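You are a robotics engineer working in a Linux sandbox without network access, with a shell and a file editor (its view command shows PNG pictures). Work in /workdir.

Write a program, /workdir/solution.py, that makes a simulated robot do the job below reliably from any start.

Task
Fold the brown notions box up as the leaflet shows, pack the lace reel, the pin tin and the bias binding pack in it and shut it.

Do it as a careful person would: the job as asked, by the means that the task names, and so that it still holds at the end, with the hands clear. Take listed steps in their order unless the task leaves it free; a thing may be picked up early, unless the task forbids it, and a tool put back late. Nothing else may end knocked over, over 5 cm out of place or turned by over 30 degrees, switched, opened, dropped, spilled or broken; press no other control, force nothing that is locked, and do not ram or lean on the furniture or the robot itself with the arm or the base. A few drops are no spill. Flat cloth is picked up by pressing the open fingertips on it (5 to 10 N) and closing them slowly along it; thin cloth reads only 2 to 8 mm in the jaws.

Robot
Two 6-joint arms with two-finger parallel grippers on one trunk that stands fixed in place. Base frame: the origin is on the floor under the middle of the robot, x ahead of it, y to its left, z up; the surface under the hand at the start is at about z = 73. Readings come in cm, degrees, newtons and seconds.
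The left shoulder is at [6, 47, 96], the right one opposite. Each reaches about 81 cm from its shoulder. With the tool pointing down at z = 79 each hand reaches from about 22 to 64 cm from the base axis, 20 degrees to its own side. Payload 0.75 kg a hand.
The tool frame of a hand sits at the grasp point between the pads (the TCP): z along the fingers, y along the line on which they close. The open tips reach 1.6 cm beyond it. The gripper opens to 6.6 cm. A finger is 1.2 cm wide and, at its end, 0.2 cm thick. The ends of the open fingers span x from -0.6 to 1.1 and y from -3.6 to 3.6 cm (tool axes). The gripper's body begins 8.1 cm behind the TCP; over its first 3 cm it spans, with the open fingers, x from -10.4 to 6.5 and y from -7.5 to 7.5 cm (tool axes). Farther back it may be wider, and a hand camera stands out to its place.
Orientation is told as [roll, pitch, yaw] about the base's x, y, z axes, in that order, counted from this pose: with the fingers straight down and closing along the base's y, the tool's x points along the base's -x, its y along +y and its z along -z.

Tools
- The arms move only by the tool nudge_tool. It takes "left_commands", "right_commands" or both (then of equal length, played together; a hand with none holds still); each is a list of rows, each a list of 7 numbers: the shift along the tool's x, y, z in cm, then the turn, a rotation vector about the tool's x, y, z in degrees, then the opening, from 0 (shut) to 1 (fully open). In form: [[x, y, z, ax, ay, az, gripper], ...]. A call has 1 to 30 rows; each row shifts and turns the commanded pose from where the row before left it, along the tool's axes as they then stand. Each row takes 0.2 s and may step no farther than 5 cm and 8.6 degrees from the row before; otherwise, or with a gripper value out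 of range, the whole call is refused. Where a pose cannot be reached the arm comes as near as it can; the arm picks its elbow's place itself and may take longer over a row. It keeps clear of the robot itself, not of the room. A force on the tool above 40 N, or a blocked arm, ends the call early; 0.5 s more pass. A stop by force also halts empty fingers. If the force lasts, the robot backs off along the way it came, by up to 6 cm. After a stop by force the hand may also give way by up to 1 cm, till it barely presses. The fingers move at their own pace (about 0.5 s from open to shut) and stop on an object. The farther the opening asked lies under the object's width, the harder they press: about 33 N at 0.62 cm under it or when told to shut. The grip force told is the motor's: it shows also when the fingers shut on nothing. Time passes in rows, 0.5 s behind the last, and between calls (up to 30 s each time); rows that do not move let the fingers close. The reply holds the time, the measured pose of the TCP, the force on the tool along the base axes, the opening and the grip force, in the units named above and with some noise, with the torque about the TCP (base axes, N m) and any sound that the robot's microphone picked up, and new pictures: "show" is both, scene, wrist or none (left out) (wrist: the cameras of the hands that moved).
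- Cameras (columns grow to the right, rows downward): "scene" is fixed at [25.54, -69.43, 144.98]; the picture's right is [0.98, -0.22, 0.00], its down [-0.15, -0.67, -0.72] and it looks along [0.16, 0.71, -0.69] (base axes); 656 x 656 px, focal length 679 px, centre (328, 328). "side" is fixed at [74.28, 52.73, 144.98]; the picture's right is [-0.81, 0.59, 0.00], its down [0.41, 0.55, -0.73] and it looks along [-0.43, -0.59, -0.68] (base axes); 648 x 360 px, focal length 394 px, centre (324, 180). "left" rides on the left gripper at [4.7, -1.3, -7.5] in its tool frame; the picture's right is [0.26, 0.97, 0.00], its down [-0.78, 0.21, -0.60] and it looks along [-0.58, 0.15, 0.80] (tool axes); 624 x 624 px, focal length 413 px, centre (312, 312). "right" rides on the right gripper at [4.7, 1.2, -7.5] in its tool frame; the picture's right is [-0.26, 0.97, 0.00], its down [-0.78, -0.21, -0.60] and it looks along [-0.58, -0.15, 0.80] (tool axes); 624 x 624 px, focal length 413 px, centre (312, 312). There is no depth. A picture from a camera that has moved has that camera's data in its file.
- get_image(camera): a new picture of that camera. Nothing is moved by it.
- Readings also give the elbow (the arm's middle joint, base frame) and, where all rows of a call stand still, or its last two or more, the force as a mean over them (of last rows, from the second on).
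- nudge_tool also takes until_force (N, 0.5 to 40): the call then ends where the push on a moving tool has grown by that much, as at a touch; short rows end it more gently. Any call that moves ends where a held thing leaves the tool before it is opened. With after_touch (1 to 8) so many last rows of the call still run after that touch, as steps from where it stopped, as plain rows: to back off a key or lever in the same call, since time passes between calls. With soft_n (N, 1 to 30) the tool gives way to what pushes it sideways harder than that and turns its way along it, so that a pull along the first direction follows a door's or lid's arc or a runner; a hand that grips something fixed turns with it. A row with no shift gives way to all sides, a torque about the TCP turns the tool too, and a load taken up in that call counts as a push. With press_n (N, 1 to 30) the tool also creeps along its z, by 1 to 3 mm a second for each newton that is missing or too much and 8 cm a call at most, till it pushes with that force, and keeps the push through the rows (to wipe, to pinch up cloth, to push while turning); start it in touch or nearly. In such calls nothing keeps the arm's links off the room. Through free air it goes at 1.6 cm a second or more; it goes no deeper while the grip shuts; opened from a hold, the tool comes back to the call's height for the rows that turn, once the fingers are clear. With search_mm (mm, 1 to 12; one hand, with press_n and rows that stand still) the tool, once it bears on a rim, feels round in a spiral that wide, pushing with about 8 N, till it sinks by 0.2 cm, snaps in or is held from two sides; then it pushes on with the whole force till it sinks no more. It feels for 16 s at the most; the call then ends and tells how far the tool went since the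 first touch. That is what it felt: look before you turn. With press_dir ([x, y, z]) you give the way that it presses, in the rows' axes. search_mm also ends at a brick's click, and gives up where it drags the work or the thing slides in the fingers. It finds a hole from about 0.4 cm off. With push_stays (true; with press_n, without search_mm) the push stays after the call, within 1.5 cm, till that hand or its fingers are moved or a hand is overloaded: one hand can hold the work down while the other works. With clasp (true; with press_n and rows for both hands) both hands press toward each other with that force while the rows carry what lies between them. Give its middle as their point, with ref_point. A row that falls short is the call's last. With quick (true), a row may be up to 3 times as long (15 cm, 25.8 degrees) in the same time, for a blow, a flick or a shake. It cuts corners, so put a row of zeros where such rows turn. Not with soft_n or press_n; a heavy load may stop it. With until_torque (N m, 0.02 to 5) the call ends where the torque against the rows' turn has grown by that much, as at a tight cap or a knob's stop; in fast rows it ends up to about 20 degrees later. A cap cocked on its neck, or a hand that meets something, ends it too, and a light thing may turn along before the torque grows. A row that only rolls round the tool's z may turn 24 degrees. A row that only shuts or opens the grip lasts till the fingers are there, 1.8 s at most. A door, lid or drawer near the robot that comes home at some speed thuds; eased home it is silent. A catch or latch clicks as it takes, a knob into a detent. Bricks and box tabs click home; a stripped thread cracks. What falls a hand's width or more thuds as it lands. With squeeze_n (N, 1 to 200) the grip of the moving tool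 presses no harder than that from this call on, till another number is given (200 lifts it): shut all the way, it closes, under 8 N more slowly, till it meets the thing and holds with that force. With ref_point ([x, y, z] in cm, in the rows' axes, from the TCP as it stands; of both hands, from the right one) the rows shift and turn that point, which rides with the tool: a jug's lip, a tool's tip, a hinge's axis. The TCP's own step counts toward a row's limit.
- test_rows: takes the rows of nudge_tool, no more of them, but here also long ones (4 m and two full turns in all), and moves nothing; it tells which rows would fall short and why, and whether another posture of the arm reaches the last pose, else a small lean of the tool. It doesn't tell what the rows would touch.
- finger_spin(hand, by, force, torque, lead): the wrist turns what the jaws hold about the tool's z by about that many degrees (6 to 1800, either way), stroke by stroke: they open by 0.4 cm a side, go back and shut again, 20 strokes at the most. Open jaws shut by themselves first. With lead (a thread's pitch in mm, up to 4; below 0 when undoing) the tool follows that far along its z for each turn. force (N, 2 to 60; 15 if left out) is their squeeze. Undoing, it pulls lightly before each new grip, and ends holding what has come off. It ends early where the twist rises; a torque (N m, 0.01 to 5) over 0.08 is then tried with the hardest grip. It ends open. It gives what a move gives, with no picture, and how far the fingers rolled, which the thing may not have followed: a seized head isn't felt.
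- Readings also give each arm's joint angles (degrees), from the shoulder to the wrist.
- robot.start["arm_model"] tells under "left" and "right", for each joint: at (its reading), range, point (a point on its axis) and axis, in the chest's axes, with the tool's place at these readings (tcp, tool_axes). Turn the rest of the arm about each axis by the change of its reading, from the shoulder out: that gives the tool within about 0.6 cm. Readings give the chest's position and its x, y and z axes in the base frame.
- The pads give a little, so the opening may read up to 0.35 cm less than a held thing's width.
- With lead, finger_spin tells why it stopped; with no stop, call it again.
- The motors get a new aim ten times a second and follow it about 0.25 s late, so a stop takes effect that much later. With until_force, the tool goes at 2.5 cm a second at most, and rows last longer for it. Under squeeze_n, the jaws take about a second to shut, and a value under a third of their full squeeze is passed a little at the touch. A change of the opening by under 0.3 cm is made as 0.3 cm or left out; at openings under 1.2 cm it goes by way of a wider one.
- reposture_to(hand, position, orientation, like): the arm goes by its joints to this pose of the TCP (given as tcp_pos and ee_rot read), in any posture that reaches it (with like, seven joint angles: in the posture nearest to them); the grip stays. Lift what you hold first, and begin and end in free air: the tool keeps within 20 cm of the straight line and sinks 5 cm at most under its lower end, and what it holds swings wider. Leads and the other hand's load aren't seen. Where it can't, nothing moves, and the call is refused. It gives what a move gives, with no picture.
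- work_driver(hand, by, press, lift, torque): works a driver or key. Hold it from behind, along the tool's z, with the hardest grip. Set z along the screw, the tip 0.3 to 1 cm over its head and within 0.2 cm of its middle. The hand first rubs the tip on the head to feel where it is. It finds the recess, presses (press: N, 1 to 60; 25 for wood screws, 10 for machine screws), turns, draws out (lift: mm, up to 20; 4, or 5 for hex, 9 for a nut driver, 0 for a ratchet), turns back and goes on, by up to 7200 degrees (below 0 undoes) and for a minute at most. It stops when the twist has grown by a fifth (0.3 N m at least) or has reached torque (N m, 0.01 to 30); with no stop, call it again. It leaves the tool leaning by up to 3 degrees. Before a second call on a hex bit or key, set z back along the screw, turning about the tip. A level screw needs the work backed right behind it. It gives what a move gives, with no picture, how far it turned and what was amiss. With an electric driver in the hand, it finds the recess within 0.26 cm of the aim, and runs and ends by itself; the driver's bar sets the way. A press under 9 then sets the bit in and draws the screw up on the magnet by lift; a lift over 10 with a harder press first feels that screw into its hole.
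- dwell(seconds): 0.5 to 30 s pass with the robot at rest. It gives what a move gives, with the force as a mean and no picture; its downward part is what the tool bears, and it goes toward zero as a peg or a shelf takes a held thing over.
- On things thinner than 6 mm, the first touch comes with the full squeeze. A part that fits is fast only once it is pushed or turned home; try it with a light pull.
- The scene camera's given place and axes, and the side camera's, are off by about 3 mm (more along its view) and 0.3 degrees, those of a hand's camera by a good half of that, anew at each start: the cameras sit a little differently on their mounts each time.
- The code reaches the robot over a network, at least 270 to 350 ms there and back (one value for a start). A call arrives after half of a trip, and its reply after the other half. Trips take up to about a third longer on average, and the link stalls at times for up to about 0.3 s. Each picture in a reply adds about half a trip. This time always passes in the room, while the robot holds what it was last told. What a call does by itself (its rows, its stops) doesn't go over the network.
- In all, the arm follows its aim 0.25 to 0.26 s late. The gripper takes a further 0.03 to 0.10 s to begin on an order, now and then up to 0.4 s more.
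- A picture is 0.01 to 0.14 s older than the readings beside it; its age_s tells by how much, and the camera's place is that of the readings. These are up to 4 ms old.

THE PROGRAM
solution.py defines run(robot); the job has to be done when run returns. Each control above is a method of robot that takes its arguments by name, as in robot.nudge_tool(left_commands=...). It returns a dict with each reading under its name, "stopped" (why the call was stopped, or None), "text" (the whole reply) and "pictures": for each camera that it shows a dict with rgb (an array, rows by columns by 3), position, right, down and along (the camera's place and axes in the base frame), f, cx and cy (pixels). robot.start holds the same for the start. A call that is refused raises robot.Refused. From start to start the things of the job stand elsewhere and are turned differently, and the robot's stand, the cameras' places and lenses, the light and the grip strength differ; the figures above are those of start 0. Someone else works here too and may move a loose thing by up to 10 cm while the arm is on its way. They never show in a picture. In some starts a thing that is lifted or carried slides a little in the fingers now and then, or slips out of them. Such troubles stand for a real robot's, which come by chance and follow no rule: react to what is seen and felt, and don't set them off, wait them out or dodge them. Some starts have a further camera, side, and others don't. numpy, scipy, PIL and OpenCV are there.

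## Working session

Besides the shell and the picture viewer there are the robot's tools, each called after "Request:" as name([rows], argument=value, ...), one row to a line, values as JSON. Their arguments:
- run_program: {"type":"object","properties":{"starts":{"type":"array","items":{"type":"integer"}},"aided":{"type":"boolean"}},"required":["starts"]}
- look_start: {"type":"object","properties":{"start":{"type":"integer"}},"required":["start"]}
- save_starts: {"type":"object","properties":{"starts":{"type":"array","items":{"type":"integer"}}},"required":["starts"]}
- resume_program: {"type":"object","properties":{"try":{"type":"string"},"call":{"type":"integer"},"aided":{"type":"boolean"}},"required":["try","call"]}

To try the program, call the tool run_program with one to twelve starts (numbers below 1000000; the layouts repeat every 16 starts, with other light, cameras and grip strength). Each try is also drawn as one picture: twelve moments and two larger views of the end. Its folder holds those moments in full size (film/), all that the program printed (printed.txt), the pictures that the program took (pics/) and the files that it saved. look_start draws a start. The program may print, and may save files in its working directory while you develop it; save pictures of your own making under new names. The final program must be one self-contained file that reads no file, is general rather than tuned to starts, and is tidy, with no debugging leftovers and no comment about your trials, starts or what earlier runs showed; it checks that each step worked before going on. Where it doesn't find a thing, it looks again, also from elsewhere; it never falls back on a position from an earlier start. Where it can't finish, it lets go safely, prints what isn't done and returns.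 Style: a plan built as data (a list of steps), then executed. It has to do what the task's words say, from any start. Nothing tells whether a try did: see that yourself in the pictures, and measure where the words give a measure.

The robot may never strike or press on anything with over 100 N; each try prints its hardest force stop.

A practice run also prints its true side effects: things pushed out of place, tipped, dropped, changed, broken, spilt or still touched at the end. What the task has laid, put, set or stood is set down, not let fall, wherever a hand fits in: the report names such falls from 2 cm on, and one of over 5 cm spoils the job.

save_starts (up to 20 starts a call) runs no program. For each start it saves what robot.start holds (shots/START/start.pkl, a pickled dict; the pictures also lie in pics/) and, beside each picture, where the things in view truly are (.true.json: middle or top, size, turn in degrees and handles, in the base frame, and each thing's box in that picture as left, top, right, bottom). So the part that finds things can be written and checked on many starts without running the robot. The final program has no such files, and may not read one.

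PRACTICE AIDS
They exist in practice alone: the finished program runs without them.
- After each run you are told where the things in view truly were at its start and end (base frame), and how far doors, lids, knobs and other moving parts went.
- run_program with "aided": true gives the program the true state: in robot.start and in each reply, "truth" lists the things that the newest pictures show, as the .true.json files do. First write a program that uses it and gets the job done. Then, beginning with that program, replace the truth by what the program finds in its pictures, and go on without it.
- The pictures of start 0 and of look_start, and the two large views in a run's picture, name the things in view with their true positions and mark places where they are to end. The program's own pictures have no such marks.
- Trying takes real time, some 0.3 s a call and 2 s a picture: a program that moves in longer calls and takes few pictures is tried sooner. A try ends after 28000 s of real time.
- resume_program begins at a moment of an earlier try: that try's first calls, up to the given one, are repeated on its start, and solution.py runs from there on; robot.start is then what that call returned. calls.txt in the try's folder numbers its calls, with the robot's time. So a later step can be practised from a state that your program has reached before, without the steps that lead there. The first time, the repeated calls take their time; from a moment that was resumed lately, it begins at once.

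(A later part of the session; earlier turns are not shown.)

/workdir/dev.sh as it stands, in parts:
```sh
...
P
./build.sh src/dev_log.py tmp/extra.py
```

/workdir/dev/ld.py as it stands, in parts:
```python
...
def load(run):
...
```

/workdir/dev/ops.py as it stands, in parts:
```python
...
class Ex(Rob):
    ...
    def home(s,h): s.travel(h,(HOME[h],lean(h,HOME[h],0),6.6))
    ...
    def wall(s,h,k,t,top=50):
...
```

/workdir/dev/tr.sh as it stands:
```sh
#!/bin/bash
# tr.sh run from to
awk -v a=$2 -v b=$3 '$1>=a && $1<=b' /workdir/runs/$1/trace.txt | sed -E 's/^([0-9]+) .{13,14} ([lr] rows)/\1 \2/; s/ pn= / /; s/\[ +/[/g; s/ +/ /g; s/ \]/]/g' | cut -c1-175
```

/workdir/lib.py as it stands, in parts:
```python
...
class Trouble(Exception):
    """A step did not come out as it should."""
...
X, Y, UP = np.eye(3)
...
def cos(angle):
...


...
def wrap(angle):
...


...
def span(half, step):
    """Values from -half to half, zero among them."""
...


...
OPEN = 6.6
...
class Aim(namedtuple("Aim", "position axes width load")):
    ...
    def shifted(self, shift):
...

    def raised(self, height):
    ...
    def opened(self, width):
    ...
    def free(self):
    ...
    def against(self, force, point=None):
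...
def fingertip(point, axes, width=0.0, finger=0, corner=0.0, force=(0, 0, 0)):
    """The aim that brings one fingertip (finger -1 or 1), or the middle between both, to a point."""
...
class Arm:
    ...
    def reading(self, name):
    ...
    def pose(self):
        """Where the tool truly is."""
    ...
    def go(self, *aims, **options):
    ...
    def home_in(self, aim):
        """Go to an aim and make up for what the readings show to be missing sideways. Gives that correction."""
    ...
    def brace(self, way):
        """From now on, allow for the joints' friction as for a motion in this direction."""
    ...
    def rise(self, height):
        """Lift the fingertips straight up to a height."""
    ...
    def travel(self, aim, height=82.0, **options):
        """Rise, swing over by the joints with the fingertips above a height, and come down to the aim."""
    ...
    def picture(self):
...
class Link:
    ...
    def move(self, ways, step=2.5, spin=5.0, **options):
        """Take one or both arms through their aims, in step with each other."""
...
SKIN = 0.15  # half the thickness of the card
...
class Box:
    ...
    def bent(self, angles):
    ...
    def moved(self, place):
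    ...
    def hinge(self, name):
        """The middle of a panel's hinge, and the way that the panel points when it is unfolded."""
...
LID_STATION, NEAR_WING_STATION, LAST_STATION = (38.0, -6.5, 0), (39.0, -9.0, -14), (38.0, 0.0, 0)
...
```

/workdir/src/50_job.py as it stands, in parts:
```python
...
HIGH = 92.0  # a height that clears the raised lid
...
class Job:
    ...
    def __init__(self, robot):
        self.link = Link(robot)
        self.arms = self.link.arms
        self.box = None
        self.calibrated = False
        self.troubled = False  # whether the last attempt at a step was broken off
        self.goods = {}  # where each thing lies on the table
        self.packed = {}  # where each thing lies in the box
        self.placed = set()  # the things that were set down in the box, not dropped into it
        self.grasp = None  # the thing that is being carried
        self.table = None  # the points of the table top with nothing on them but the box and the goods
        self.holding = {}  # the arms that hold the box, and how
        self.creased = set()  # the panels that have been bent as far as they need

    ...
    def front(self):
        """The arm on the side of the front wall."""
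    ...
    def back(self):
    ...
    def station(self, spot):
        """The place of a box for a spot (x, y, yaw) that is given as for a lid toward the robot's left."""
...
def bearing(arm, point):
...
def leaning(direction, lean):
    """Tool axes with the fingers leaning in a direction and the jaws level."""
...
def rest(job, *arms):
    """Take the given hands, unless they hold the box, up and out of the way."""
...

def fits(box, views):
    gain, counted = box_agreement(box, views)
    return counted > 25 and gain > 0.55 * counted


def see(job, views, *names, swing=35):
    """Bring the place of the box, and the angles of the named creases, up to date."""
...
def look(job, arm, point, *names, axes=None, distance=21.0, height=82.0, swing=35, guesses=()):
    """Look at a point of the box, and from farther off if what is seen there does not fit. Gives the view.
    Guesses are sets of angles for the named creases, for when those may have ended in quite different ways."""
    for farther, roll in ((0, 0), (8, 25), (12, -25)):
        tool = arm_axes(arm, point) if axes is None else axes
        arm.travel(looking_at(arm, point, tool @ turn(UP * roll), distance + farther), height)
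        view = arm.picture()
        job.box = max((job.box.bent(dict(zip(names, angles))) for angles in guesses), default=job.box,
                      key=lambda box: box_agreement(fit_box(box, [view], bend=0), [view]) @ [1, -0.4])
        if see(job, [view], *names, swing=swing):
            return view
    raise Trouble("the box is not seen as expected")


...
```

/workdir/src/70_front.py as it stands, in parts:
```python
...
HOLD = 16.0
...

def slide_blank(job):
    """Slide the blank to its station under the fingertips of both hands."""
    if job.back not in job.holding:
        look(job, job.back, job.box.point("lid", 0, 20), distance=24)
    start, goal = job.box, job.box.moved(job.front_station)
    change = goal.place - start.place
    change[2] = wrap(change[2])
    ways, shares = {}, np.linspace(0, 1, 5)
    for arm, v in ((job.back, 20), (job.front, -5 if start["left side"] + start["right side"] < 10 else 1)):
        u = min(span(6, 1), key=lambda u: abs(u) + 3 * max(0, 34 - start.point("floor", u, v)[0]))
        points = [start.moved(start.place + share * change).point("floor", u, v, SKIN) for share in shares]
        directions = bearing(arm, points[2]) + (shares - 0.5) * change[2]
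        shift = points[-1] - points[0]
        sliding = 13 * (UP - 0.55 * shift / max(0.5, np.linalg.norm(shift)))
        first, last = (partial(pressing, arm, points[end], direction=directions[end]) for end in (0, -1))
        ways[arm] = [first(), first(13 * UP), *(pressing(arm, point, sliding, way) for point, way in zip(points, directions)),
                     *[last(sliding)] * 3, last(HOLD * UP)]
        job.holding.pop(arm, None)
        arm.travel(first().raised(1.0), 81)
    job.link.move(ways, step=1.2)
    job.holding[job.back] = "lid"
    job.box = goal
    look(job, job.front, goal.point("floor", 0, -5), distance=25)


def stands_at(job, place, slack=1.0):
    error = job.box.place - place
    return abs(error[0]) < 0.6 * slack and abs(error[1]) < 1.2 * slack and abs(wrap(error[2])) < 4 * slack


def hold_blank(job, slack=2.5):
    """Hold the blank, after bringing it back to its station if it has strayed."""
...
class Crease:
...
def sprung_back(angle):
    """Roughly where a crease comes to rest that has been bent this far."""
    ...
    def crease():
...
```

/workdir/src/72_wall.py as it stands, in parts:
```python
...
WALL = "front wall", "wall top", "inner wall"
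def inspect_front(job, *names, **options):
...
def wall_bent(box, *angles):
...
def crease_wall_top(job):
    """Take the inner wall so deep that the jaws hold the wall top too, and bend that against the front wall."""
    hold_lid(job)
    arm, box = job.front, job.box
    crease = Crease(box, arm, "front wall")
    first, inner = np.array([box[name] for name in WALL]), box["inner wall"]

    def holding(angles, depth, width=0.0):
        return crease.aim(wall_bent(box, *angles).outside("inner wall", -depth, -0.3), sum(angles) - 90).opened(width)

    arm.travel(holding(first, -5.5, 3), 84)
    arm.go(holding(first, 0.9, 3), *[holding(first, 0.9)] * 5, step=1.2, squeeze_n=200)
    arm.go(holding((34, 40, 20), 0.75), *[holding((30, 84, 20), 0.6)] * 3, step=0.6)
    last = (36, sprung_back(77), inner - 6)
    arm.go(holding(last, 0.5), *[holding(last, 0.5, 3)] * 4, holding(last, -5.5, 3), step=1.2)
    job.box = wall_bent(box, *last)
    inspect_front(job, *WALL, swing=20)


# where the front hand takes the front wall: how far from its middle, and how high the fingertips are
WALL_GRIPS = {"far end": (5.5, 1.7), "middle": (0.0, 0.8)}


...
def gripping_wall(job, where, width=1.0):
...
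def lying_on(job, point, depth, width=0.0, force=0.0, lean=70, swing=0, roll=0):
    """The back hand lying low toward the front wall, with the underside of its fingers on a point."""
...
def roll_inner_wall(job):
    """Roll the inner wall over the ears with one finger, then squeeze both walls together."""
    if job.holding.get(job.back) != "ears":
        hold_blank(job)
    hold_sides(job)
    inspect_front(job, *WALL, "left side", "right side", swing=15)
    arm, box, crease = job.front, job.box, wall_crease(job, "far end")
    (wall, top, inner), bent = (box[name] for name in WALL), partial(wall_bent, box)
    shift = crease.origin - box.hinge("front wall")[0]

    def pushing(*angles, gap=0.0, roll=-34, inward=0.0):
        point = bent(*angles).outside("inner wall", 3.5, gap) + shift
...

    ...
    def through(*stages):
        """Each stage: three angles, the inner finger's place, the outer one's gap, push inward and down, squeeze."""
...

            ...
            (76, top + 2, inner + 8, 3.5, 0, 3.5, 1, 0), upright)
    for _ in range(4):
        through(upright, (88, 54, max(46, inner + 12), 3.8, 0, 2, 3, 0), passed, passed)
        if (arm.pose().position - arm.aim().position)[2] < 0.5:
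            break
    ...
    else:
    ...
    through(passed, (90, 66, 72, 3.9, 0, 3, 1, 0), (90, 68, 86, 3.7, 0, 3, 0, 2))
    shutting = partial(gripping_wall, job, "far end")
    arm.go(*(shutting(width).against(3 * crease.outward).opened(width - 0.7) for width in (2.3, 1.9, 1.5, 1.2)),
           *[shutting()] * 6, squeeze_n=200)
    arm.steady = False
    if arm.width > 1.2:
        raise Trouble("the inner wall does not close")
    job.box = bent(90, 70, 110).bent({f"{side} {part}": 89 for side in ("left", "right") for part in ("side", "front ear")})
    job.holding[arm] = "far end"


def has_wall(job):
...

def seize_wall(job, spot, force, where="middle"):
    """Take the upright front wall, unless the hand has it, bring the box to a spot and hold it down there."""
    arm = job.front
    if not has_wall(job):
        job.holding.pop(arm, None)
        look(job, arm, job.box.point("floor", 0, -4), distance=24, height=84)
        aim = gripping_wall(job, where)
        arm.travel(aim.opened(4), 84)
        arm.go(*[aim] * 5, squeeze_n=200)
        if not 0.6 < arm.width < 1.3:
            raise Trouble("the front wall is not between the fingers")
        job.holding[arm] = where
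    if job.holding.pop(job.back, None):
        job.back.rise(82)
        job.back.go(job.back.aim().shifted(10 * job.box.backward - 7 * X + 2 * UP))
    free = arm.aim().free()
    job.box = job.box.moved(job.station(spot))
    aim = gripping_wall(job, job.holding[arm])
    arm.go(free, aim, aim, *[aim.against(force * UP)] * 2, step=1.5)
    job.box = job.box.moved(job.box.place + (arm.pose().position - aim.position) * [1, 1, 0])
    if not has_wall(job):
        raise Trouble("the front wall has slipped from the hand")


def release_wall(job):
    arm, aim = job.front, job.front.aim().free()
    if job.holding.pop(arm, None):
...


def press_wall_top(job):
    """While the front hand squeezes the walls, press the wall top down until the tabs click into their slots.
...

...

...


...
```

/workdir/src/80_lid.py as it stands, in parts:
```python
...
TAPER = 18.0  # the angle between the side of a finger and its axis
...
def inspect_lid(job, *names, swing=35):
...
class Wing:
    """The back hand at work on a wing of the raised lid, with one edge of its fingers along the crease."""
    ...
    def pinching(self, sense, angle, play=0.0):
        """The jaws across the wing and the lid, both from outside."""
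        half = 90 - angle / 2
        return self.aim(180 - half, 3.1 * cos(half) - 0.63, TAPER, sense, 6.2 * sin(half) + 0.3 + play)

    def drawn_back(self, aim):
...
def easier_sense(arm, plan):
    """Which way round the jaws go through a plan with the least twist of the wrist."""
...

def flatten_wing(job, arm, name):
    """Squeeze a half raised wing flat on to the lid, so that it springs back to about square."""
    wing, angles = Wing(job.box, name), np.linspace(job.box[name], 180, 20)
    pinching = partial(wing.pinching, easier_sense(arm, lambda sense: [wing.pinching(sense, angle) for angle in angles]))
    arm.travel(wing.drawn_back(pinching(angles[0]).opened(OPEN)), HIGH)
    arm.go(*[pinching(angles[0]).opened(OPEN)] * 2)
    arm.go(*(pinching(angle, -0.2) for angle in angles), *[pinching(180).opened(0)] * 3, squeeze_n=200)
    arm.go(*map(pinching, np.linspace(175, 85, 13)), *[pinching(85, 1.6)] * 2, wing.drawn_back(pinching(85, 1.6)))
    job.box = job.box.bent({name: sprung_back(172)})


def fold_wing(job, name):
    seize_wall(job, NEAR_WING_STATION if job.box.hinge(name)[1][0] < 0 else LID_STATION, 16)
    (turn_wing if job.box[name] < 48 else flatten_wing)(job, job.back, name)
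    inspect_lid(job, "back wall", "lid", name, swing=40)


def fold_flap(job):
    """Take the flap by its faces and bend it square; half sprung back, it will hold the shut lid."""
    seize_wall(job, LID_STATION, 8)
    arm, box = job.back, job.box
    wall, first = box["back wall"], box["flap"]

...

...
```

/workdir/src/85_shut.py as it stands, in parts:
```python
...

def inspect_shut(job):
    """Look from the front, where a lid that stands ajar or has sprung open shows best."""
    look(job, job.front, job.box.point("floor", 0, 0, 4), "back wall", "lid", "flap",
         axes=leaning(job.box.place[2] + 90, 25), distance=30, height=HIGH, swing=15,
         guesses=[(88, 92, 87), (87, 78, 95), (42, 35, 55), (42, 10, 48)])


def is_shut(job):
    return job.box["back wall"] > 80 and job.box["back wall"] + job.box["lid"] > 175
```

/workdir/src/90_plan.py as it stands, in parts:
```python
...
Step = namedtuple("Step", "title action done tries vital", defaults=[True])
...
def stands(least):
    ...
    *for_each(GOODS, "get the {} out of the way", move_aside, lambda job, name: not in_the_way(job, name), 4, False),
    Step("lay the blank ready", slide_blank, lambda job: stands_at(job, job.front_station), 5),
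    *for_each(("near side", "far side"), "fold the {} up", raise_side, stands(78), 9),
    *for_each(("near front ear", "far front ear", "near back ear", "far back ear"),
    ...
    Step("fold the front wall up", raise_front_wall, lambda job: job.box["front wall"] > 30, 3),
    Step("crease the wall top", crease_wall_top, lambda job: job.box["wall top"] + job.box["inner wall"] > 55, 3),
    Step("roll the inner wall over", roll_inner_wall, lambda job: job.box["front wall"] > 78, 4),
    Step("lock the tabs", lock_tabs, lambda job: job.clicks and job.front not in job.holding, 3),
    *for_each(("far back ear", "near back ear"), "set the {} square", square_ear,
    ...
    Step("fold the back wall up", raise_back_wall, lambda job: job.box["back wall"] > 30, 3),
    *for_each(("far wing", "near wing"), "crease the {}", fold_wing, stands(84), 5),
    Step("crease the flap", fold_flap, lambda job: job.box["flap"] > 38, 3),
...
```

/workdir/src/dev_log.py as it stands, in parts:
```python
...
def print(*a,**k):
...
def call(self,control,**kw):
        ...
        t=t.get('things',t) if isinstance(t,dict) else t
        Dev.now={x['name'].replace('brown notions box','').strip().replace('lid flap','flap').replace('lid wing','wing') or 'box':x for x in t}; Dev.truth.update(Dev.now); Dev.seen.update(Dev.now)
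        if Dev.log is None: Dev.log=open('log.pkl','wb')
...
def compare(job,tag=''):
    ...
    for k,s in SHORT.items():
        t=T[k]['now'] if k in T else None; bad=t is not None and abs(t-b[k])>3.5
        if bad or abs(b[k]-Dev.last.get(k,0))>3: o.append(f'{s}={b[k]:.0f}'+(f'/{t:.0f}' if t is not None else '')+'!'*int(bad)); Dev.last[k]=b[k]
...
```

```bash
cd /workdir && for s in 12 2 13; do grep "lay the" runs/112_start$s/trace.txt | awk '{c[$1]++; l[NR]=$0; k[NR]=$1} END{for(i=1;i<=NR;i++) if(c[k[i]]==2) print l[i]}' | sed -E 's/lay the blank +//; s/ pn= / /; s/\[ +/[/g; s/ +/ /g; s/rot=[^F]*//' | cut -c1-110; echo; done; echo far; dev/tr.sh 112_start2 153 184 | sed 's/rot=[^F]*//' | grep " r rows"
```

```text
111 l rows=23 tip=[38.84 5.41 73.77] off=[0.32 -0.08 0.22] F=[-7. 8. 25.] w=6.56 g=0.0 
111 r rows=23 tip=[38.94 -19.24 73.58] off=[0.14 -0.47 0.07] F=[2. 1. 14.] w=6.6 g=0.0 
118 l rows=15 tip=[38.55 5.65 73.77] off=[-0.06 0.1 0.23] F=[-2. 0. 15.] w=6.56 g=0.1 
118 r rows=15 tip=[38.77 -18.8 73.54] off=[0. -0.14 0.06] F=[4. 3. 10.] w=6.56 g=0.1 
125 l rows=15 tip=[38.66 5.62 73.77] off=[0.04 0.07 0.22] F=[-1. 1. 16.] w=6.56 g=0.0 
125 r rows=15 tip=[38.73 -18.82 73.55] off=[-0.03 -0.16 0.07] F=[2. 2. 10.] w=6.6 g=0.0 
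132 l rows=15 tip=[38.72 5.6 73.78] off=[0.09 0.04 0.23] F=[0. 0. 16.] w=6.56 g=0.1 
132 r rows=15 tip=[38.81 -18.8 73.56] off=[0.07 -0.15 0.08] F=[5. 3. 9.] w=6.6 g=0.1 
139 l rows=15 tip=[38.54 5.55 73.8 ] off=[-0.08 -0.01 0.26] F=[-2. 2. 15.] w=6.56 g=0.0 
139 r rows=15 tip=[38.56 -18.75 73.55] off=[-0.18 -0.1 0.06] F=[2. 1. 8.] w=6.6 g=0.1 

89 l rows=23 tip=[38.91 5.75 73.53] off=[0.3 0.19 -0.01] F=[-4. 7. 24.] w=6.58 g=0.0 
89 r rows=23 tip=[38.76 -19.02 73.45] off=[-0.01 -0.32 -0.04] F=[3. 0. 9.] w=6.56 g=0.0 
96 l rows=15 tip=[38.76 5.8 73.55] off=[0.12 0.23 0.01] F=[2. -2. 20.] w=6.59 g=0.1 
96 r rows=15 tip=[38.77 -18.81 73.45] off=[0.03 -0.16 -0.04] F=[6. 3. 11.] w=6.54 g=0.0 
103 l rows=15 tip=[38.68 5.7 73.57] off=[0.04 0.13 0.03] F=[2. -2. 9.] w=6.59 g=0.1 
103 r rows=15 tip=[38.66 -18.76 73.46] off=[-0.08 -0.13 -0.02] F=[1. 1. 11.] w=6.58 g=0.2 

90 l rows=27 tip=[32.14 15.44 73.69] off=[-12.62 9.66 0.17] F=[5. -6. -2.] w=6.6 g=0.1 stopped in row 9 (left 
90 r rows=27 tip=[40.88 -7.94 73.95] off=[2.28 10.5 0.41] F=[-7. -7. 3.] w=6.57 g=0.0 stopped in row 9 (left h
101 l rows=27 tip=[44.49 5.49 73.66] off=[-0.04 -0.01 0.12] F=[-3. 4. 27.] w=6.6 g=0.1 
101 r rows=27 tip=[39.26 -19.32 73.61] off=[0.45 -0.58 0.09] F=[4. 2. 11.] w=6.54 g=0.1 
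108 l rows=15 tip=[38.28 5.28 73.63] off=[-0.32 -0.26 0.09] F=[-7. 7. 26.] w=6.6 g=0.0 
108 r rows=15 tip=[39.08 -19.03 73.56] off=[0.32 -0.36 0.07] F=[7. 4. 10.] w=6.54 g=0.0 
115 l rows=15 tip=[38.37 5.43 73.65] off=[-0.25 -0.13 0.1 ] F=[-3. 2. 28.] w=6.48 g=0.0 
115 r rows=15 tip=[38.63 -18.62 73.55] off=[-0.12 0.02 0.07] F=[2. 3. 12.] w=6.54 g=0.0 
122 l rows=15 tip=[38.47 5.52 73.7 ] off=[-0.17 -0.03 0.15] F=[1. -2. 11.] w=6.57 g=0.0 
122 r rows=15 tip=[38.73 -18.67 73.58] off=[-0.01 -0.03 0.1 ] F=[3. 3. 14.] w=6.54 g=0.1 

far
153 r rows=4 tip=[49.09 -20.86 86.83] off=[-0.06 -0.27 -0.23] F=[-11. -6. 1.] w=6.59 g=0.0 
155 r rows=5 tip=[49.88 -15.55 74.87] off=[-0.11 0.1 0.01] F=[-7. -4. 3.] w=6.59 g=0.0 
156 r rows=2 tip=[49.89 -15.54 73.6] off=[-0.1 0.1 -0.06] F=[-7. -5. 4.] w=6.59 g=0.0 
157 r rows=5 pn=5.0 tip=[49.92 -15.52 73.27] off=[-0.08 0.12 -0.39] F=[-10. -7. 12.] w=6.59 g=0.1 
158 r rows=7 pn=3.0 tip=[49.96 -15.51 73.16] off=[-0.07 0.14 -0.49] F=[-16. -11. 9.] w=6.53 g=0.1 
159 r rows=4 pn=3.0 tip=[50.01 -15.5 73.15] off=[0.43 0.15 -0.5] F=[9. 6. 7.] w=6.19 g=0.1 
160 r rows=5 pn=16.0 tip=[50.24 -15.43 73.06] off=[0.57 0.21 -0.51] F=[-0. -1. 20.] w=6.34 g=3.2 
161 r rows=5 pn=20.0 tip=[49.94 -15.42 73.05] off=[0.48 0.23 -0.52] F=[0. -5. 21.] w=5.73 g=5.5 
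162 r rows=8 pn=20.0 tip=[49.63 -15.38 73.99] off=[0.46 0.29 -0.61] F=[1. -4. 23.] w=5.18 g=0.0 
163 r rows=8 pn=20.0 tip=[49.12 -15.36 74.76] off=[0.47 0.32 -0.75] F=[-3. -6. 23.] w=4.72 g=0.0 
164 r rows=14 tip=[50.32 -15.78 76.87] off=[-0.03 -0.15 -1.93] F=[-12. -10. 1.] w=6.59 g=0.1 
165 r rows=3 tip=[50.28 -15.76 79.98] off=[-0.06 -0.13 -2.02] F=[1. 1. -6.] w=6.59 g=0.1 
166 r rows=0 tip=[50.29 -15.8 81.79] off=[-0.06 -0.16 -0.21] F=[1. 0. -7.] w=6.59 g=0.2 
167 r rows=2 tip=[49.46 -20.71 87.1] off=[0.25 -0.17 0.04] F=[13. 8. -2.] w=6.59 g=0.0 
169 r rows=2 tip=[49.39 -20.75 87.05] off=[0.15 -0.21 -0.01] F=[10. 6. -2.] w=6.59 g=0.0 
171 r rows=5 tip=[49.78 -15.7 74.73] off=[-0.24 -0.05 -0.13] F=[-10. -8. 2.] w=6.59 g=0.0 
172 r rows=2 tip=[49.85 -15.68 73.53] off=[-0.17 -0.03 -0.13] F=[-10. -8. 4.] w=6.59 g=0.1 
173 r rows=5 pn=5.0 tip=[49.93 -15.63 73.26] off=[-0.1 0.02 -0.4] F=[-11. -7. 11.] w=6.59 g=0.1 
174 r rows=7 pn=3.0 tip=[49.99 -15.58 73.18] off=[-0.06 0.07 -0.48] F=[-16. -11. 9.] w=6.53 g=0.0 
175 r rows=4 pn=3.0 tip=[50.05 -15.56 73.13] off=[0.44 0.09 -0.51] F=[10. 7. 8.] w=6.18 g=0.1 
176 r rows=5 pn=16.0 tip=[50.2 -15.51 73.05] off=[0.49 0.14 -0.53] F=[-1. -1. 21.] w=6.03 g=0.1 
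177 r rows=5 pn=20.0 tip=[50.04 -15.45 73.1] off=[0.53 0.2 -0.47] F=[-4. -7. 20.] w=5.63 g=3.9 
178 r rows=8 pn=20.0 tip=[49.87 -15.46 74.08] off=[0.69 0.2 -0.54] F=[3. -3. 24.] w=5.47 g=12.2 
179 r rows=8 pn=20.0 tip=[49.62 -15.29 74.74] off=[0.97 0.37 -0.79] F=[4. -3. 18.] w=4.5 g=0.0 
180 r rows=14 tip=[50.41 -15.82 76.18] off=[0.03 -0.19 -2.62] F=[-12. -9. 2.] w=6.59 g=0.1 
181 r rows=3 tip=[50.34 -15.79 79.22] off=[-0.04 -0.15 -2.78] F=[-0. 0. -6.] w=6.59 g=0.0 
182 r rows=0 tip=[50.34 -15.77 81.75] off=[-0.04 -0.12 -0.25] F=[0. 1. -6.] w=6.59 g=0.0 
183 r rows=2 tip=[49.44 -20.7 87.2] off=[0.19 -0.15 0.14] F=[13. 9. -1.] w=6.59 g=0.1 
```

```bash
cd /workdir && dev/tr.sh 112_start11 351 373 | grep -v "rows=0" | sed 's/^\([0-9]*\) crease the nea /\1 /'; echo;  dev/tr.sh 112_start2 389 395;  python3 - <<'P'
import pickle
for s,ns in ((11,(350,358,366)),(2,(388,)),(0,(420,)),(13,(440,))):
  f=open(f'runs/112_start{s}/log.pkl','rb')
  while True:
    try: d=pickle.load(f)
    except EOFError: break
    if d['n'] in ns: print(s,d['n'],{k:v.get('now',(v['centre'],v.get('yaw'))) for k,v in d['truth'].items() if k in('box','back wall','lid','left wing','right wing')})
P
```

```text
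351 r rows=11 tip=[37.25 -15.59 73.7] off=[-0.15 -0.19 -0.25] rot=[-0.1 0.1 0.2] F=[4. 4. 10.] w=0.83 g=27.2 
352 l rows=26 tip=[37.64 18.68 85.72] off=[-0.14 0.04 -0.04] rot=[0.4 0.1 -0.1] F=[-6. 2. 4.] w=6.55 g=0.1 
353 l rows=5 tip=[35.59 10.41 80.39] off=[-0.11 0.12 -0.28] rot=[0.5 0.2 0.2] F=[-5. 4. 5.] w=6.55 g=0.1 
354 l rows=23 tip=[37.44 10.2 79.86] off=[-0.32 0.02 -0.15] rot=[0.4 0.1 -0.1] F=[4. -3. -8.] w=0.0 g=21.5 
355 l rows=19 tip=[38.32 18.35 86.04] off=[0.04 0. 0.01] rot=[0.1 -0.2 0.1] F=[8. -3. -7.] w=6.44 g=0.2 
356 l rows=3 tip=[38.31 18.39 92.02] off=[0.02 0.04 0.02] rot=[0.1 -0.1 0.4] F=[6. -1. -6.] w=6.44 g=0.0 
357 l rows=26 tip=[37.08 14.48 93.84] off=[-0.09 -0.07 -0.06] rot=[0.1 0.1 0.2] F=[0. 0. -6.] w=6.44 g=0.0 
359 r rows=11 tip=[37.4 -15.93 73.66] off=[0. -0.52 -0.29] rot=[-0.2 0.3 -0.5] F=[3. 2. 7.] w=0.83 g=27.4 
360 l rows=26 tip=[37.5 17.4 87.02] off=[-0.21 -0. -0.08] rot=[0.5 0. -0.1] F=[-2. 1. 3.] w=6.44 g=0.1 
361 l rows=5 tip=[35.49 9.51 81.18] off=[-0.24 0.06 -0.2] rot=[0.6 0.1 -0.1] F=[-6. 4. 5.] w=6.44 g=0.1 
362 l rows=23 tip=[37.36 9.46 80.45] off=[-0.44 0.06 -0.29] rot=[0.6 0. -0.6] F=[-2. 1. -7.] w=0.0 g=20.5 
363 l rows=19 tip=[38.22 17.07 87.23] off=[0.01 -0.03 -0.12] rot=[0.2 -0. -0.] F=[8. -2. -6.] w=6.46 g=0.0 
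364 l rows=3 tip=[38.04 17.13 91.92] off=[-0.17 0.03 -0.08] rot=[0.1 0. 0.] F=[1. -2. -6.] w=6.46 g=0.2 
365 l rows=26 tip=[37.1 13.87 94.47] off=[-0.18 0.02 -0.13] rot=[0.2 0.2 0.1] F=[0. 0. -6.] w=6.46 g=0.1 
367 r rows=11 tip=[37.34 -15.95 73.63] off=[-0.06 -0.55 -0.32] rot=[-0.1 0.3 -0.5] F=[2. 1. 8.] w=0.83 g=27.2 
368 l rows=26 tip=[37.62 17.35 87.19] off=[-0.05 0.01 0.04] rot=[0.4 -0.3 -0.] F=[1. -2. 3.] w=6.46 g=0.0 
369 l rows=5 tip=[35.56 9.51 81.27] off=[-0.12 0.15 -0.2] rot=[0.2 -0. 0.1] F=[-5. 3. 6.] w=6.46 g=0.1 
370 l rows=23 tip=[37.33 9.25 80.72] off=[-0.41 -0.07 -0.09] rot=[0.6 -0.7 -0.6] F=[1. -0. 0.] w=0.42 g=7.0 
371 l rows=19 tip=[38.15 17.13 87.35] off=[-0. 0.07 -0.05] rot=[0.1 -0.1 0.4] F=[7. -4. -7.] w=6.42 g=0.1 
372 l rows=3 tip=[37.9 17.17 91.91] off=[-0.24 0.11 -0.08] rot=[0.3 0.2 -0.] F=[-1. -0. -6.] w=6.42 g=0.1 
373 l rows=26 tip=[37.09 13.85 94.51] off=[-0.13 0.06 -0.16] rot=[0.4 0.2 0.2] F=[1. -1. -4.] w=6.42 g=0.2 

389 r rows=11 tip=[37.4 -15.59 73.84] off=[0. -0.18 -0.11] rot=[-0.1 0. -0.] F=[4. 4. 9.] w=0.83 g=26.2 
390 l rows=26 tip=[37.66 18.6 85.94] off=[-0.23 0.07 -0.02] rot=[0.3 0.3 -0.3] F=[-7. 2. 4.] w=6.59 g=0.0 
391 l rows=5 tip=[35.66 10.29 80.79] off=[-0.17 0.09 -0.01] rot=[0.4 0.2 -0.1] F=[-5. 3. 5.] w=6.59 g=0.1 
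392 l rows=23 tip=[37.48 10.12 80.03] off=[-0.41 0.02 -0.11] rot=[0.4 -0.6 -0.9] F=[2. -1. -0.] w=0.43 g=8.6 
393 l rows=19 tip=[38.49 18.37 86.23] off=[0.08 0.13 0.01] rot=[0.2 -0.2 -0.1] F=[8. -2. -8.] w=6.46 g=0.0 
394 l rows=3 tip=[38.55 18.38 92.12] off=[0.14 0.15 0.12] rot=[0.1 -0.2 0.2] F=[5. -2. -6.] w=6.46 g=0.0 
395 l rows=26 tip=[37.2 14.6 93.94] off=[-0.11 0.13 -0.09] rot=[0.1 0.1 -0.1] F=[1. -1. -4.] w=6.46 g=0.0 
11 350 {'box': ([38.8, -9.0, 73.1], -14.0), 'back wall': 30.9}
11 358 {'box': ([39.5, -9.5, 73.1], -19.0), 'back wall': 34.3}
11 366 {'box': ([39.6, -9.7, 73.1], -19.0), 'back wall': 34.5}
2 388 {'box': ([38.8, -8.9, 73.2], -13.0), 'back wall': 31.5}
0 420 {'box': ([39.5, -9.1, 73.2], -13.0), 'back wall': 33.4}
13 440 {'box': ([39.2, -9.6, 73.1], -15.0), 'back wall': 31.5, 'left wing': 59.4}
```

```bash
cd /workdir && python3 - <<'P'
from dev.ed import sub, cut
sub('dev_log.py',"t=T[k]['now'] if k in T else None","t=T[k].get('now') if k in T else None","or 'box':x for x in t}","or 'box':x for x in t if x['name']!='lid'}")
# looking
sub('50_job.py','''    Guesses are sets of angles for the named creases, for when those may have ended in quite different ways."""''','''    Guesses are sets of angles, for when the creases may have ended in quite different ways."""''',
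'max((job.box.bent(dict(zip(names, angles))) for angles in guesses), default=job.box,','max(map(job.box.bent, guesses), default=job.box,',
'''        self.goods = {}  # where''','''        self.traction = 1.0  # how much of the fingers' motion the blank followed when it was last slid
        self.goods = {}  # where''',
'def fits(box, views):','''def each_of(names, *angles):
    return [dict(zip(names, values)) for values in angles]


def fits(box, views):''')
cut('85_shut.py','def inspect_shut(job):','def is_shut','''def inspect_shut(job):
    """Look from the front, where a lid that stands ajar or has sprung open shows best."""
    look(job, job.front, job.box.point("floor", 0, 0, 4), "lid",
         axes=leaning(job.box.place[2] + 90, 25), distance=30, height=HIGH, swing=15,
         guesses=each_of(("back wall", "lid", "flap"), (89, 92, 87), (87, 78, 95), (42, 35, 55), (42, 10, 48)))


''')
# sliding
cut('70_front.py','def slide_blank(job):','def stands_at','''def slide_blank(job):
    """Slide the blank to its station under the fingertips of both hands. The one that goes farther presses harder."""
    if job.back not in job.holding:
        look(job, job.back, job.box.point("lid", 0, 20), distance=24)
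    start, wanted = job.box, job.front_station - job.box.place
    wanted[2] = wrap(wanted[2])
    size = np.linalg.norm(wanted * [1, 1, 0.2])
    change, shares, tracks = wanted * min(1 / job.traction, 1 + 2.5 / size), np.linspace(0, 1, 5), {}
    for arm, v in ((job.back, 20), (job.front, -5 if start["left side"] + start["right side"] < 10 else 1)):
        u = min(span(6, 1), key=lambda u: abs(u) + 3 * max(0, 34 - start.point("floor", u, v)[0]))
        tracks[arm] = [start.moved(start.place + share * change).point("floor", u, v, SKIN) for share in shares]
    ways, longest = {}, max(np.linalg.norm(points[-1] - points[0]) for points in tracks.values())
    for arm, points in tracks.items():
        directions, shift = bearing(arm, points[2]) + (shares - 0.5) * change[2], points[-1] - points[0]
        force = 5 + 9 * np.linalg.norm(shift) / longest
        sliding = force * (UP - 0.55 * shift / max(0.5, np.linalg.norm(shift)))
        first, last = (partial(pressing, arm, points[end], direction=directions[end]) for end in (0, -1))
        ways[arm] = [first(), first(force * UP), *map(partial(pressing, arm), points, [sliding] * 5, directions),
                     *[last(sliding)] * 3, last(HOLD * UP)]
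        job.holding.pop(arm, None)
        arm.travel(first().raised(1.0), 81)
    job.link.move(ways, step=1.2)
    job.holding[job.back] = "lid"
    job.box = start.moved(start.place + wanted)
    look(job, job.front, job.box.point("floor", 0, -5), distance=25)
    meant = tracks[job.front][-1] - tracks[job.front][0]
    made = job.box.point("floor", u, v) - start.point("floor", u, v)
    job.traction = np.clip(made @ meant / (meant @ meant + 0.01), 0.4, 1)


''')
# wall top
cut('72_wall.py','    arm.travel(holding(first, -5.5, 3), 84)','# where the front hand takes','''    arm.travel(holding(first, -5.5, 3), 84)
    for depth in (0.9, 1.2, 1.5):
        arm.go(*[holding(first, depth, 3)] * 2, *[holding(first, depth)] * 5, step=1.2, squeeze_n=200)
        if arm.width > 0.31:
            break
    deeper, last = depth - 0.9, (36, sprung_back(73), inner - 6)
    arm.go(holding((34, 40, 20), 0.75 + deeper), *[holding((30, 80, 20), 0.6 + deeper)] * 3, step=0.6)
    arm.go(holding(last, 0.5 + deeper), *[holding(last, 0.5, 3)] * 4, holding(last, -5.5, 3), step=1.2)
    inspect_front(job, *WALL, swing=15, guesses=each_of(WALL, last, (36, 4, 48)))


''')
sub('72_wall.py','''hold the wall top too, and bend that against the front wall."""''','''hold the wall top too, which keeps them a little
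    wider than plain card does, and bend that against the front wall."""''',
'"far end": (5.5, 1.7)','"far end": (5.5, 1.0)',
'''    for _ in range(4):
        through(upright,''','''    job.box = bent(48, max(top + 5, 35), max(inner, 40))  # as it springs back if it is let go from here on
    for _ in range(4):
        through(upright,''',
'''    inspect_front(job, *WALL, "left side", "right side", swing=15)''','''    inspect_front(job, *WALL, "left side", "right side", swing=20)''')
cut('72_wall.py','    shutting = partial(gripping_wall','    job.box = bent(90, 70, 110)','''    shutting = partial(gripping_wall, job, "far end")
    for lower in (0, -0.3, -0.5):
        arm.go(*(shutting(width).shifted(lower * UP).against(3 * crease.outward).opened(width - 0.3 - 0.4 * (width < 2.4))
                 for width in (2.8, 2.6, 2.3, 1.9, 1.5, 1.2)), *[shutting().shifted(lower * UP)] * 6, squeeze_n=200)
        if arm.width < 1.2:
            break
    else:
        raise Trouble("the inner wall does not close")
    arm.steady = False
''')
cut('72_wall.py','def seize_wall(','def release_wall','''def seize_wall(job, spot, force, where="middle"):
    """Take the upright front wall, unless the hand has it, bring the box to a spot and hold it down there."""
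    arm, place = job.front, job.station(spot)
    if has_wall(job) and stands_at(job, place, 2) and job.back not in job.holding:
        return arm.go(*[arm.aim().against(force * UP)] * 2)
    if not has_wall(job):
        job.holding.pop(arm, None)
        look(job, arm, job.box.point("floor", 0, -4), distance=24, height=84)
        aim = gripping_wall(job, where)
        arm.travel(aim.opened(4), 84)
        arm.go(*[aim] * 5, squeeze_n=200)
        if not 0.6 < arm.width < 1.3:
            raise Trouble("the front wall is not between the fingers")
        job.holding[arm] = where
    if job.holding.pop(job.back, None):
        job.back.rise(82)
        job.back.go(job.back.aim().shifted(10 * job.box.backward - 7 * X + 2 * UP))
    free, job.box = arm.aim().free(), job.box.moved(place)
    aim = gripping_wall(job, job.holding[arm])
    arm.go(free, aim, aim, *[aim.against(force * UP)] * 2, step=1.5)
    job.box = job.box.moved(place + (arm.pose().position - aim.position) * [1, 1, 0])
    if not has_wall(job):
        raise Trouble("the front wall has slipped from the hand")


''')
cut('72_wall.py','def press_wall_top(job):','','''def can_press_harder(arm):
    """Whether the force reading is still well under the limit at which the robot stops."""
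    return np.linalg.norm(arm.reading("ft_force")) < 28.5


def press_wall_top(job):
    """While the front hand squeezes the walls, press the wall top down until the tabs click into their slots.
    Where a moderate push is not enough, the front hand drags the inner wall down too."""
    arm, holder, clamp = job.back, job.front, job.front.aim()

    def pressing(height, force=0.0):
        point = job.box.point("floor", -6 * job.way, -6.3, 5.15 + height)
        return lying_on(job, point, 1.4, 0, force, 58.5, 7, -35)

    arm.travel(pressing(5).shifted(6 * job.box.backward).opened(OPEN), 84)
    see(job, [arm.picture()])
    arm.go(*[arm.aim().opened(0)] * 2, pressing(4), pressing(4), pressing(1), pressing(0.3), step=1.5)
    arm.brace(-UP)
    holder.go(*[clamp] * 4, squeeze_n=11)
    for hand, force in ((arm, 10), (arm, 15), (arm, 19), (holder, 13), (holder, 19), (arm, 23), (holder, 24),
                        (arm, 26), (holder, 29), (holder, 33)):
        if not job.clicks and can_press_harder(hand):
            hand.go(*[pressing(-0.1, force) if hand is arm else clamp.against(force * UP)] * 3)
    level = clamp.shifted(min(0, (holder.pose().position - clamp.position)[2]) * UP).free()
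    holder.go(level, *[level.opened(2.5 if job.clicks else 0)] * 5)
    arm.steady = False
    arm.go(pressing(0), pressing(4.5), pressing(4.5), pressing(6).shifted(8 * job.box.backward))


def lock_tabs(job):
    if job.box["front wall"] < 78:
        roll_inner_wall(job)
    if not job.clicks:
        seize_wall(job, LID_STATION, 5, "far end")
        press_wall_top(job)
    release_wall(job)
    if job.clicks:
        job.box = wall_bent(job.box, 89.5, 87, 92)
    else:
        rest(job, job.back)
        inspect_front(job, *WALL, swing=20, guesses=each_of(WALL, (90, 74, 105), (70, 50, 70), (48, 42, 58)))


def seat_tabs(job):
    """Press the wall top level with the edge of the shut fingertips, which takes the tabs fully home."""
    arm = job.front
    rest(job, job.back)
    look(job, arm, job.box.point("floor", 0, -3), distance=24)

    def pressing(height, force=0.0):
        return fingertip(job.box.point("floor", 0, -6.35, 5 + height), leaning(job.box.place[2] + 90, -2), force=force * UP)

    arm.travel(pressing(1.5))
    arm.home_in(pressing(0.7))
    for force in (8, 16, 21, 25, 28):
        if can_press_harder(arm):
            arm.go(*[pressing(0, force)] * 3)
    arm.go(pressing(0), pressing(3))
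    job.box = wall_bent(job.box, 89.5, 90, 89)
    job.creased.add("wall top")
''')
# wings
cut('80_lid.py','def flatten_wing(','def fold_flap','''def flatten_wing(job, arm, name):
    """Squeeze a half raised wing nearly flat on to the lid, so that it springs back to about square.
    The squeeze pushes the lid sideways, which the front hand braces for."""
    wing, angles = Wing(job.box, name), np.linspace(job.box[name], 163 if job.box[name] < 75 else 180, 18)
    pinching = partial(wing.pinching, easier_sense(arm, lambda sense: [wing.pinching(sense, angle) for angle in angles]))
    grip = job.front.aim()
    arm.travel(wing.drawn_back(pinching(angles[0]).opened(OPEN)), HIGH)
    arm.go(*[pinching(angles[0]).opened(OPEN)] * 2)
    job.front.go(grip._replace(load=grip.load + grip.against(-2 * wing.outward, wing.origin).load))
    arm.go(*(pinching(angle, -0.2) for angle in angles), *[pinching(angles[-1], -0.2)] * 3, squeeze_n=200)
    arm.go(*map(pinching, np.linspace(158, 85, 11)), *[pinching(85, 1.6)] * 2, wing.drawn_back(pinching(85, 1.6)))
    job.front.go(grip)
    job.box = job.box.bent({name: 92})


def fold_wing(job, name):
    seize_wall(job, NEAR_WING_STATION if job.box.hinge(name)[1][0] < 0 else LID_STATION, 16)
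    (turn_wing if job.box[name] < 48 else flatten_wing)(job, job.back, name)
    inspect_lid(job, "back wall", "lid", name, swing=40)


''')
sub('80_lid.py','''        half = 90 - angle / 2
        return self.aim(180 - half, 3.1 * cos(half) - 0.63, TAPER,''','''        half, lead = 90 - angle / 2, np.interp(angle, (60, 90), (0, 0.4))
        return self.aim(180 - half, 3.1 * cos(half) - 0.63 + lead, TAPER,''')
sub('90_plan.py','stands_at(job, job.front_station), 5)','stands_at(job, job.front_station), 7, False)','stands(78), 9)','stands(78), 15)',
'lambda job: job.box["wall top"] + job.box["inner wall"] > 55, 3),','lambda job: job.box["wall top"] > 20, 2, False),',
'job.front not in job.holding, 3),','job.front not in job.holding, 4),\n    Step("press the tabs home", seat_tabs, lambda job: "wall top" in job.creased, 2, False),',
'stands(84), 5)','stands(84), 7)','["front wall"] > 78, 4)','["front wall"] > 78, 5)')
P
./build.sh && python3 -m dev.dry 0 6 -c; grep -n "home_in" src/*.py
```

```text
0 lace [40. 34.] clear 3.4; pin  [ 43. -37.] clear 2.5; bias [50. 35.] clear 3.1; The box is folded, packed and shut.
   t=918 {'fold the near back ear in': (1.6, 'd405', 'd405'), 'lock the tabs': (1.2, 'finger', 'plate'), 'set the near back ear square': (2.1, 'd405', 'd405'), 'shut the lid': (0.4, 'plate', 'plate')}
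6 lace [57. 22.] clear 2.8; bias [63. 51.] clear 24.4; The box is folded, packed and shut.
   t=904 {'fold the near back ear in': (1.9, 'd405', 'd405'), 'lock the tabs': (1.3, 'plate', 'finger'), 'set the near back ear square': (2.1, 'd405', 'd405'), 'shut the lid': (0.4, 'plate', 'plate')}
src/10_arm.py:216:    def home_in(self, aim):
src/72_wall.py:247:    arm.home_in(pressing(0.7))
```

```bash
cd /workdir && ls && wc -l src/* && cat dev.sh build.sh
```

```text
build.sh
dev
dev.sh
lib.py
lib0.py
mk.sh
pics
plot.py
runs
sheet.py
shots
solution.py
src
src_108
start0
tmp
    79 src/00_head.py
   337 src/10_arm.py
   132 src/20_box.py
   303 src/30_vision.py
    64 src/35_calib.py
   102 src/37_goods.py
   200 src/50_job.py
   164 src/60_goods.py
   298 src/70_front.py
   253 src/72_wall.py
   131 src/80_lid.py
   160 src/85_shut.py
    86 src/90_plan.py
    82 src/dev_log.py
  2391 total
#!/bin/bash
# dev.sh [run call] [stop title] [extra file]: build a development solution.py
cd /workdir; python3 - "$@" <<'P'
import sys,glob,pickle,zlib,base64
a=sys.argv[1:]+['']*4; s=''
if a[0] and a[0]!='-':
    r=a[0].split('_'); d=glob.glob(f'runs/{int(r[0]):03d}_start'+(r[1] if len(r)>1 else '*'))[0]; S=pickle.load(open(d+'/states.pkl','rb'))
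    s+=f"Dev.start={base64.b64encode(zlib.compress(S[int(a[1])]))!r}\n"; print(d,pickle.loads(S[int(a[1])])['step'])
if a[2] and a[2]!='-': s+=f"Dev.stop={a[2]!r}\n"
if a[3]: s+=open(a[3]).read()
open('tmp/extra.py','w').write(s)
P
./build.sh src/dev_log.py tmp/extra.py
#!/bin/bash
# build.sh [extra dev files] -> solution.py ; lib.py is the same without extras
cd /workdir; cat src/[0-9]*.py > lib.py; cat lib.py "$@" > solution.py; python3 -c "import ast;ast.parse(open('solution.py').read())"
```

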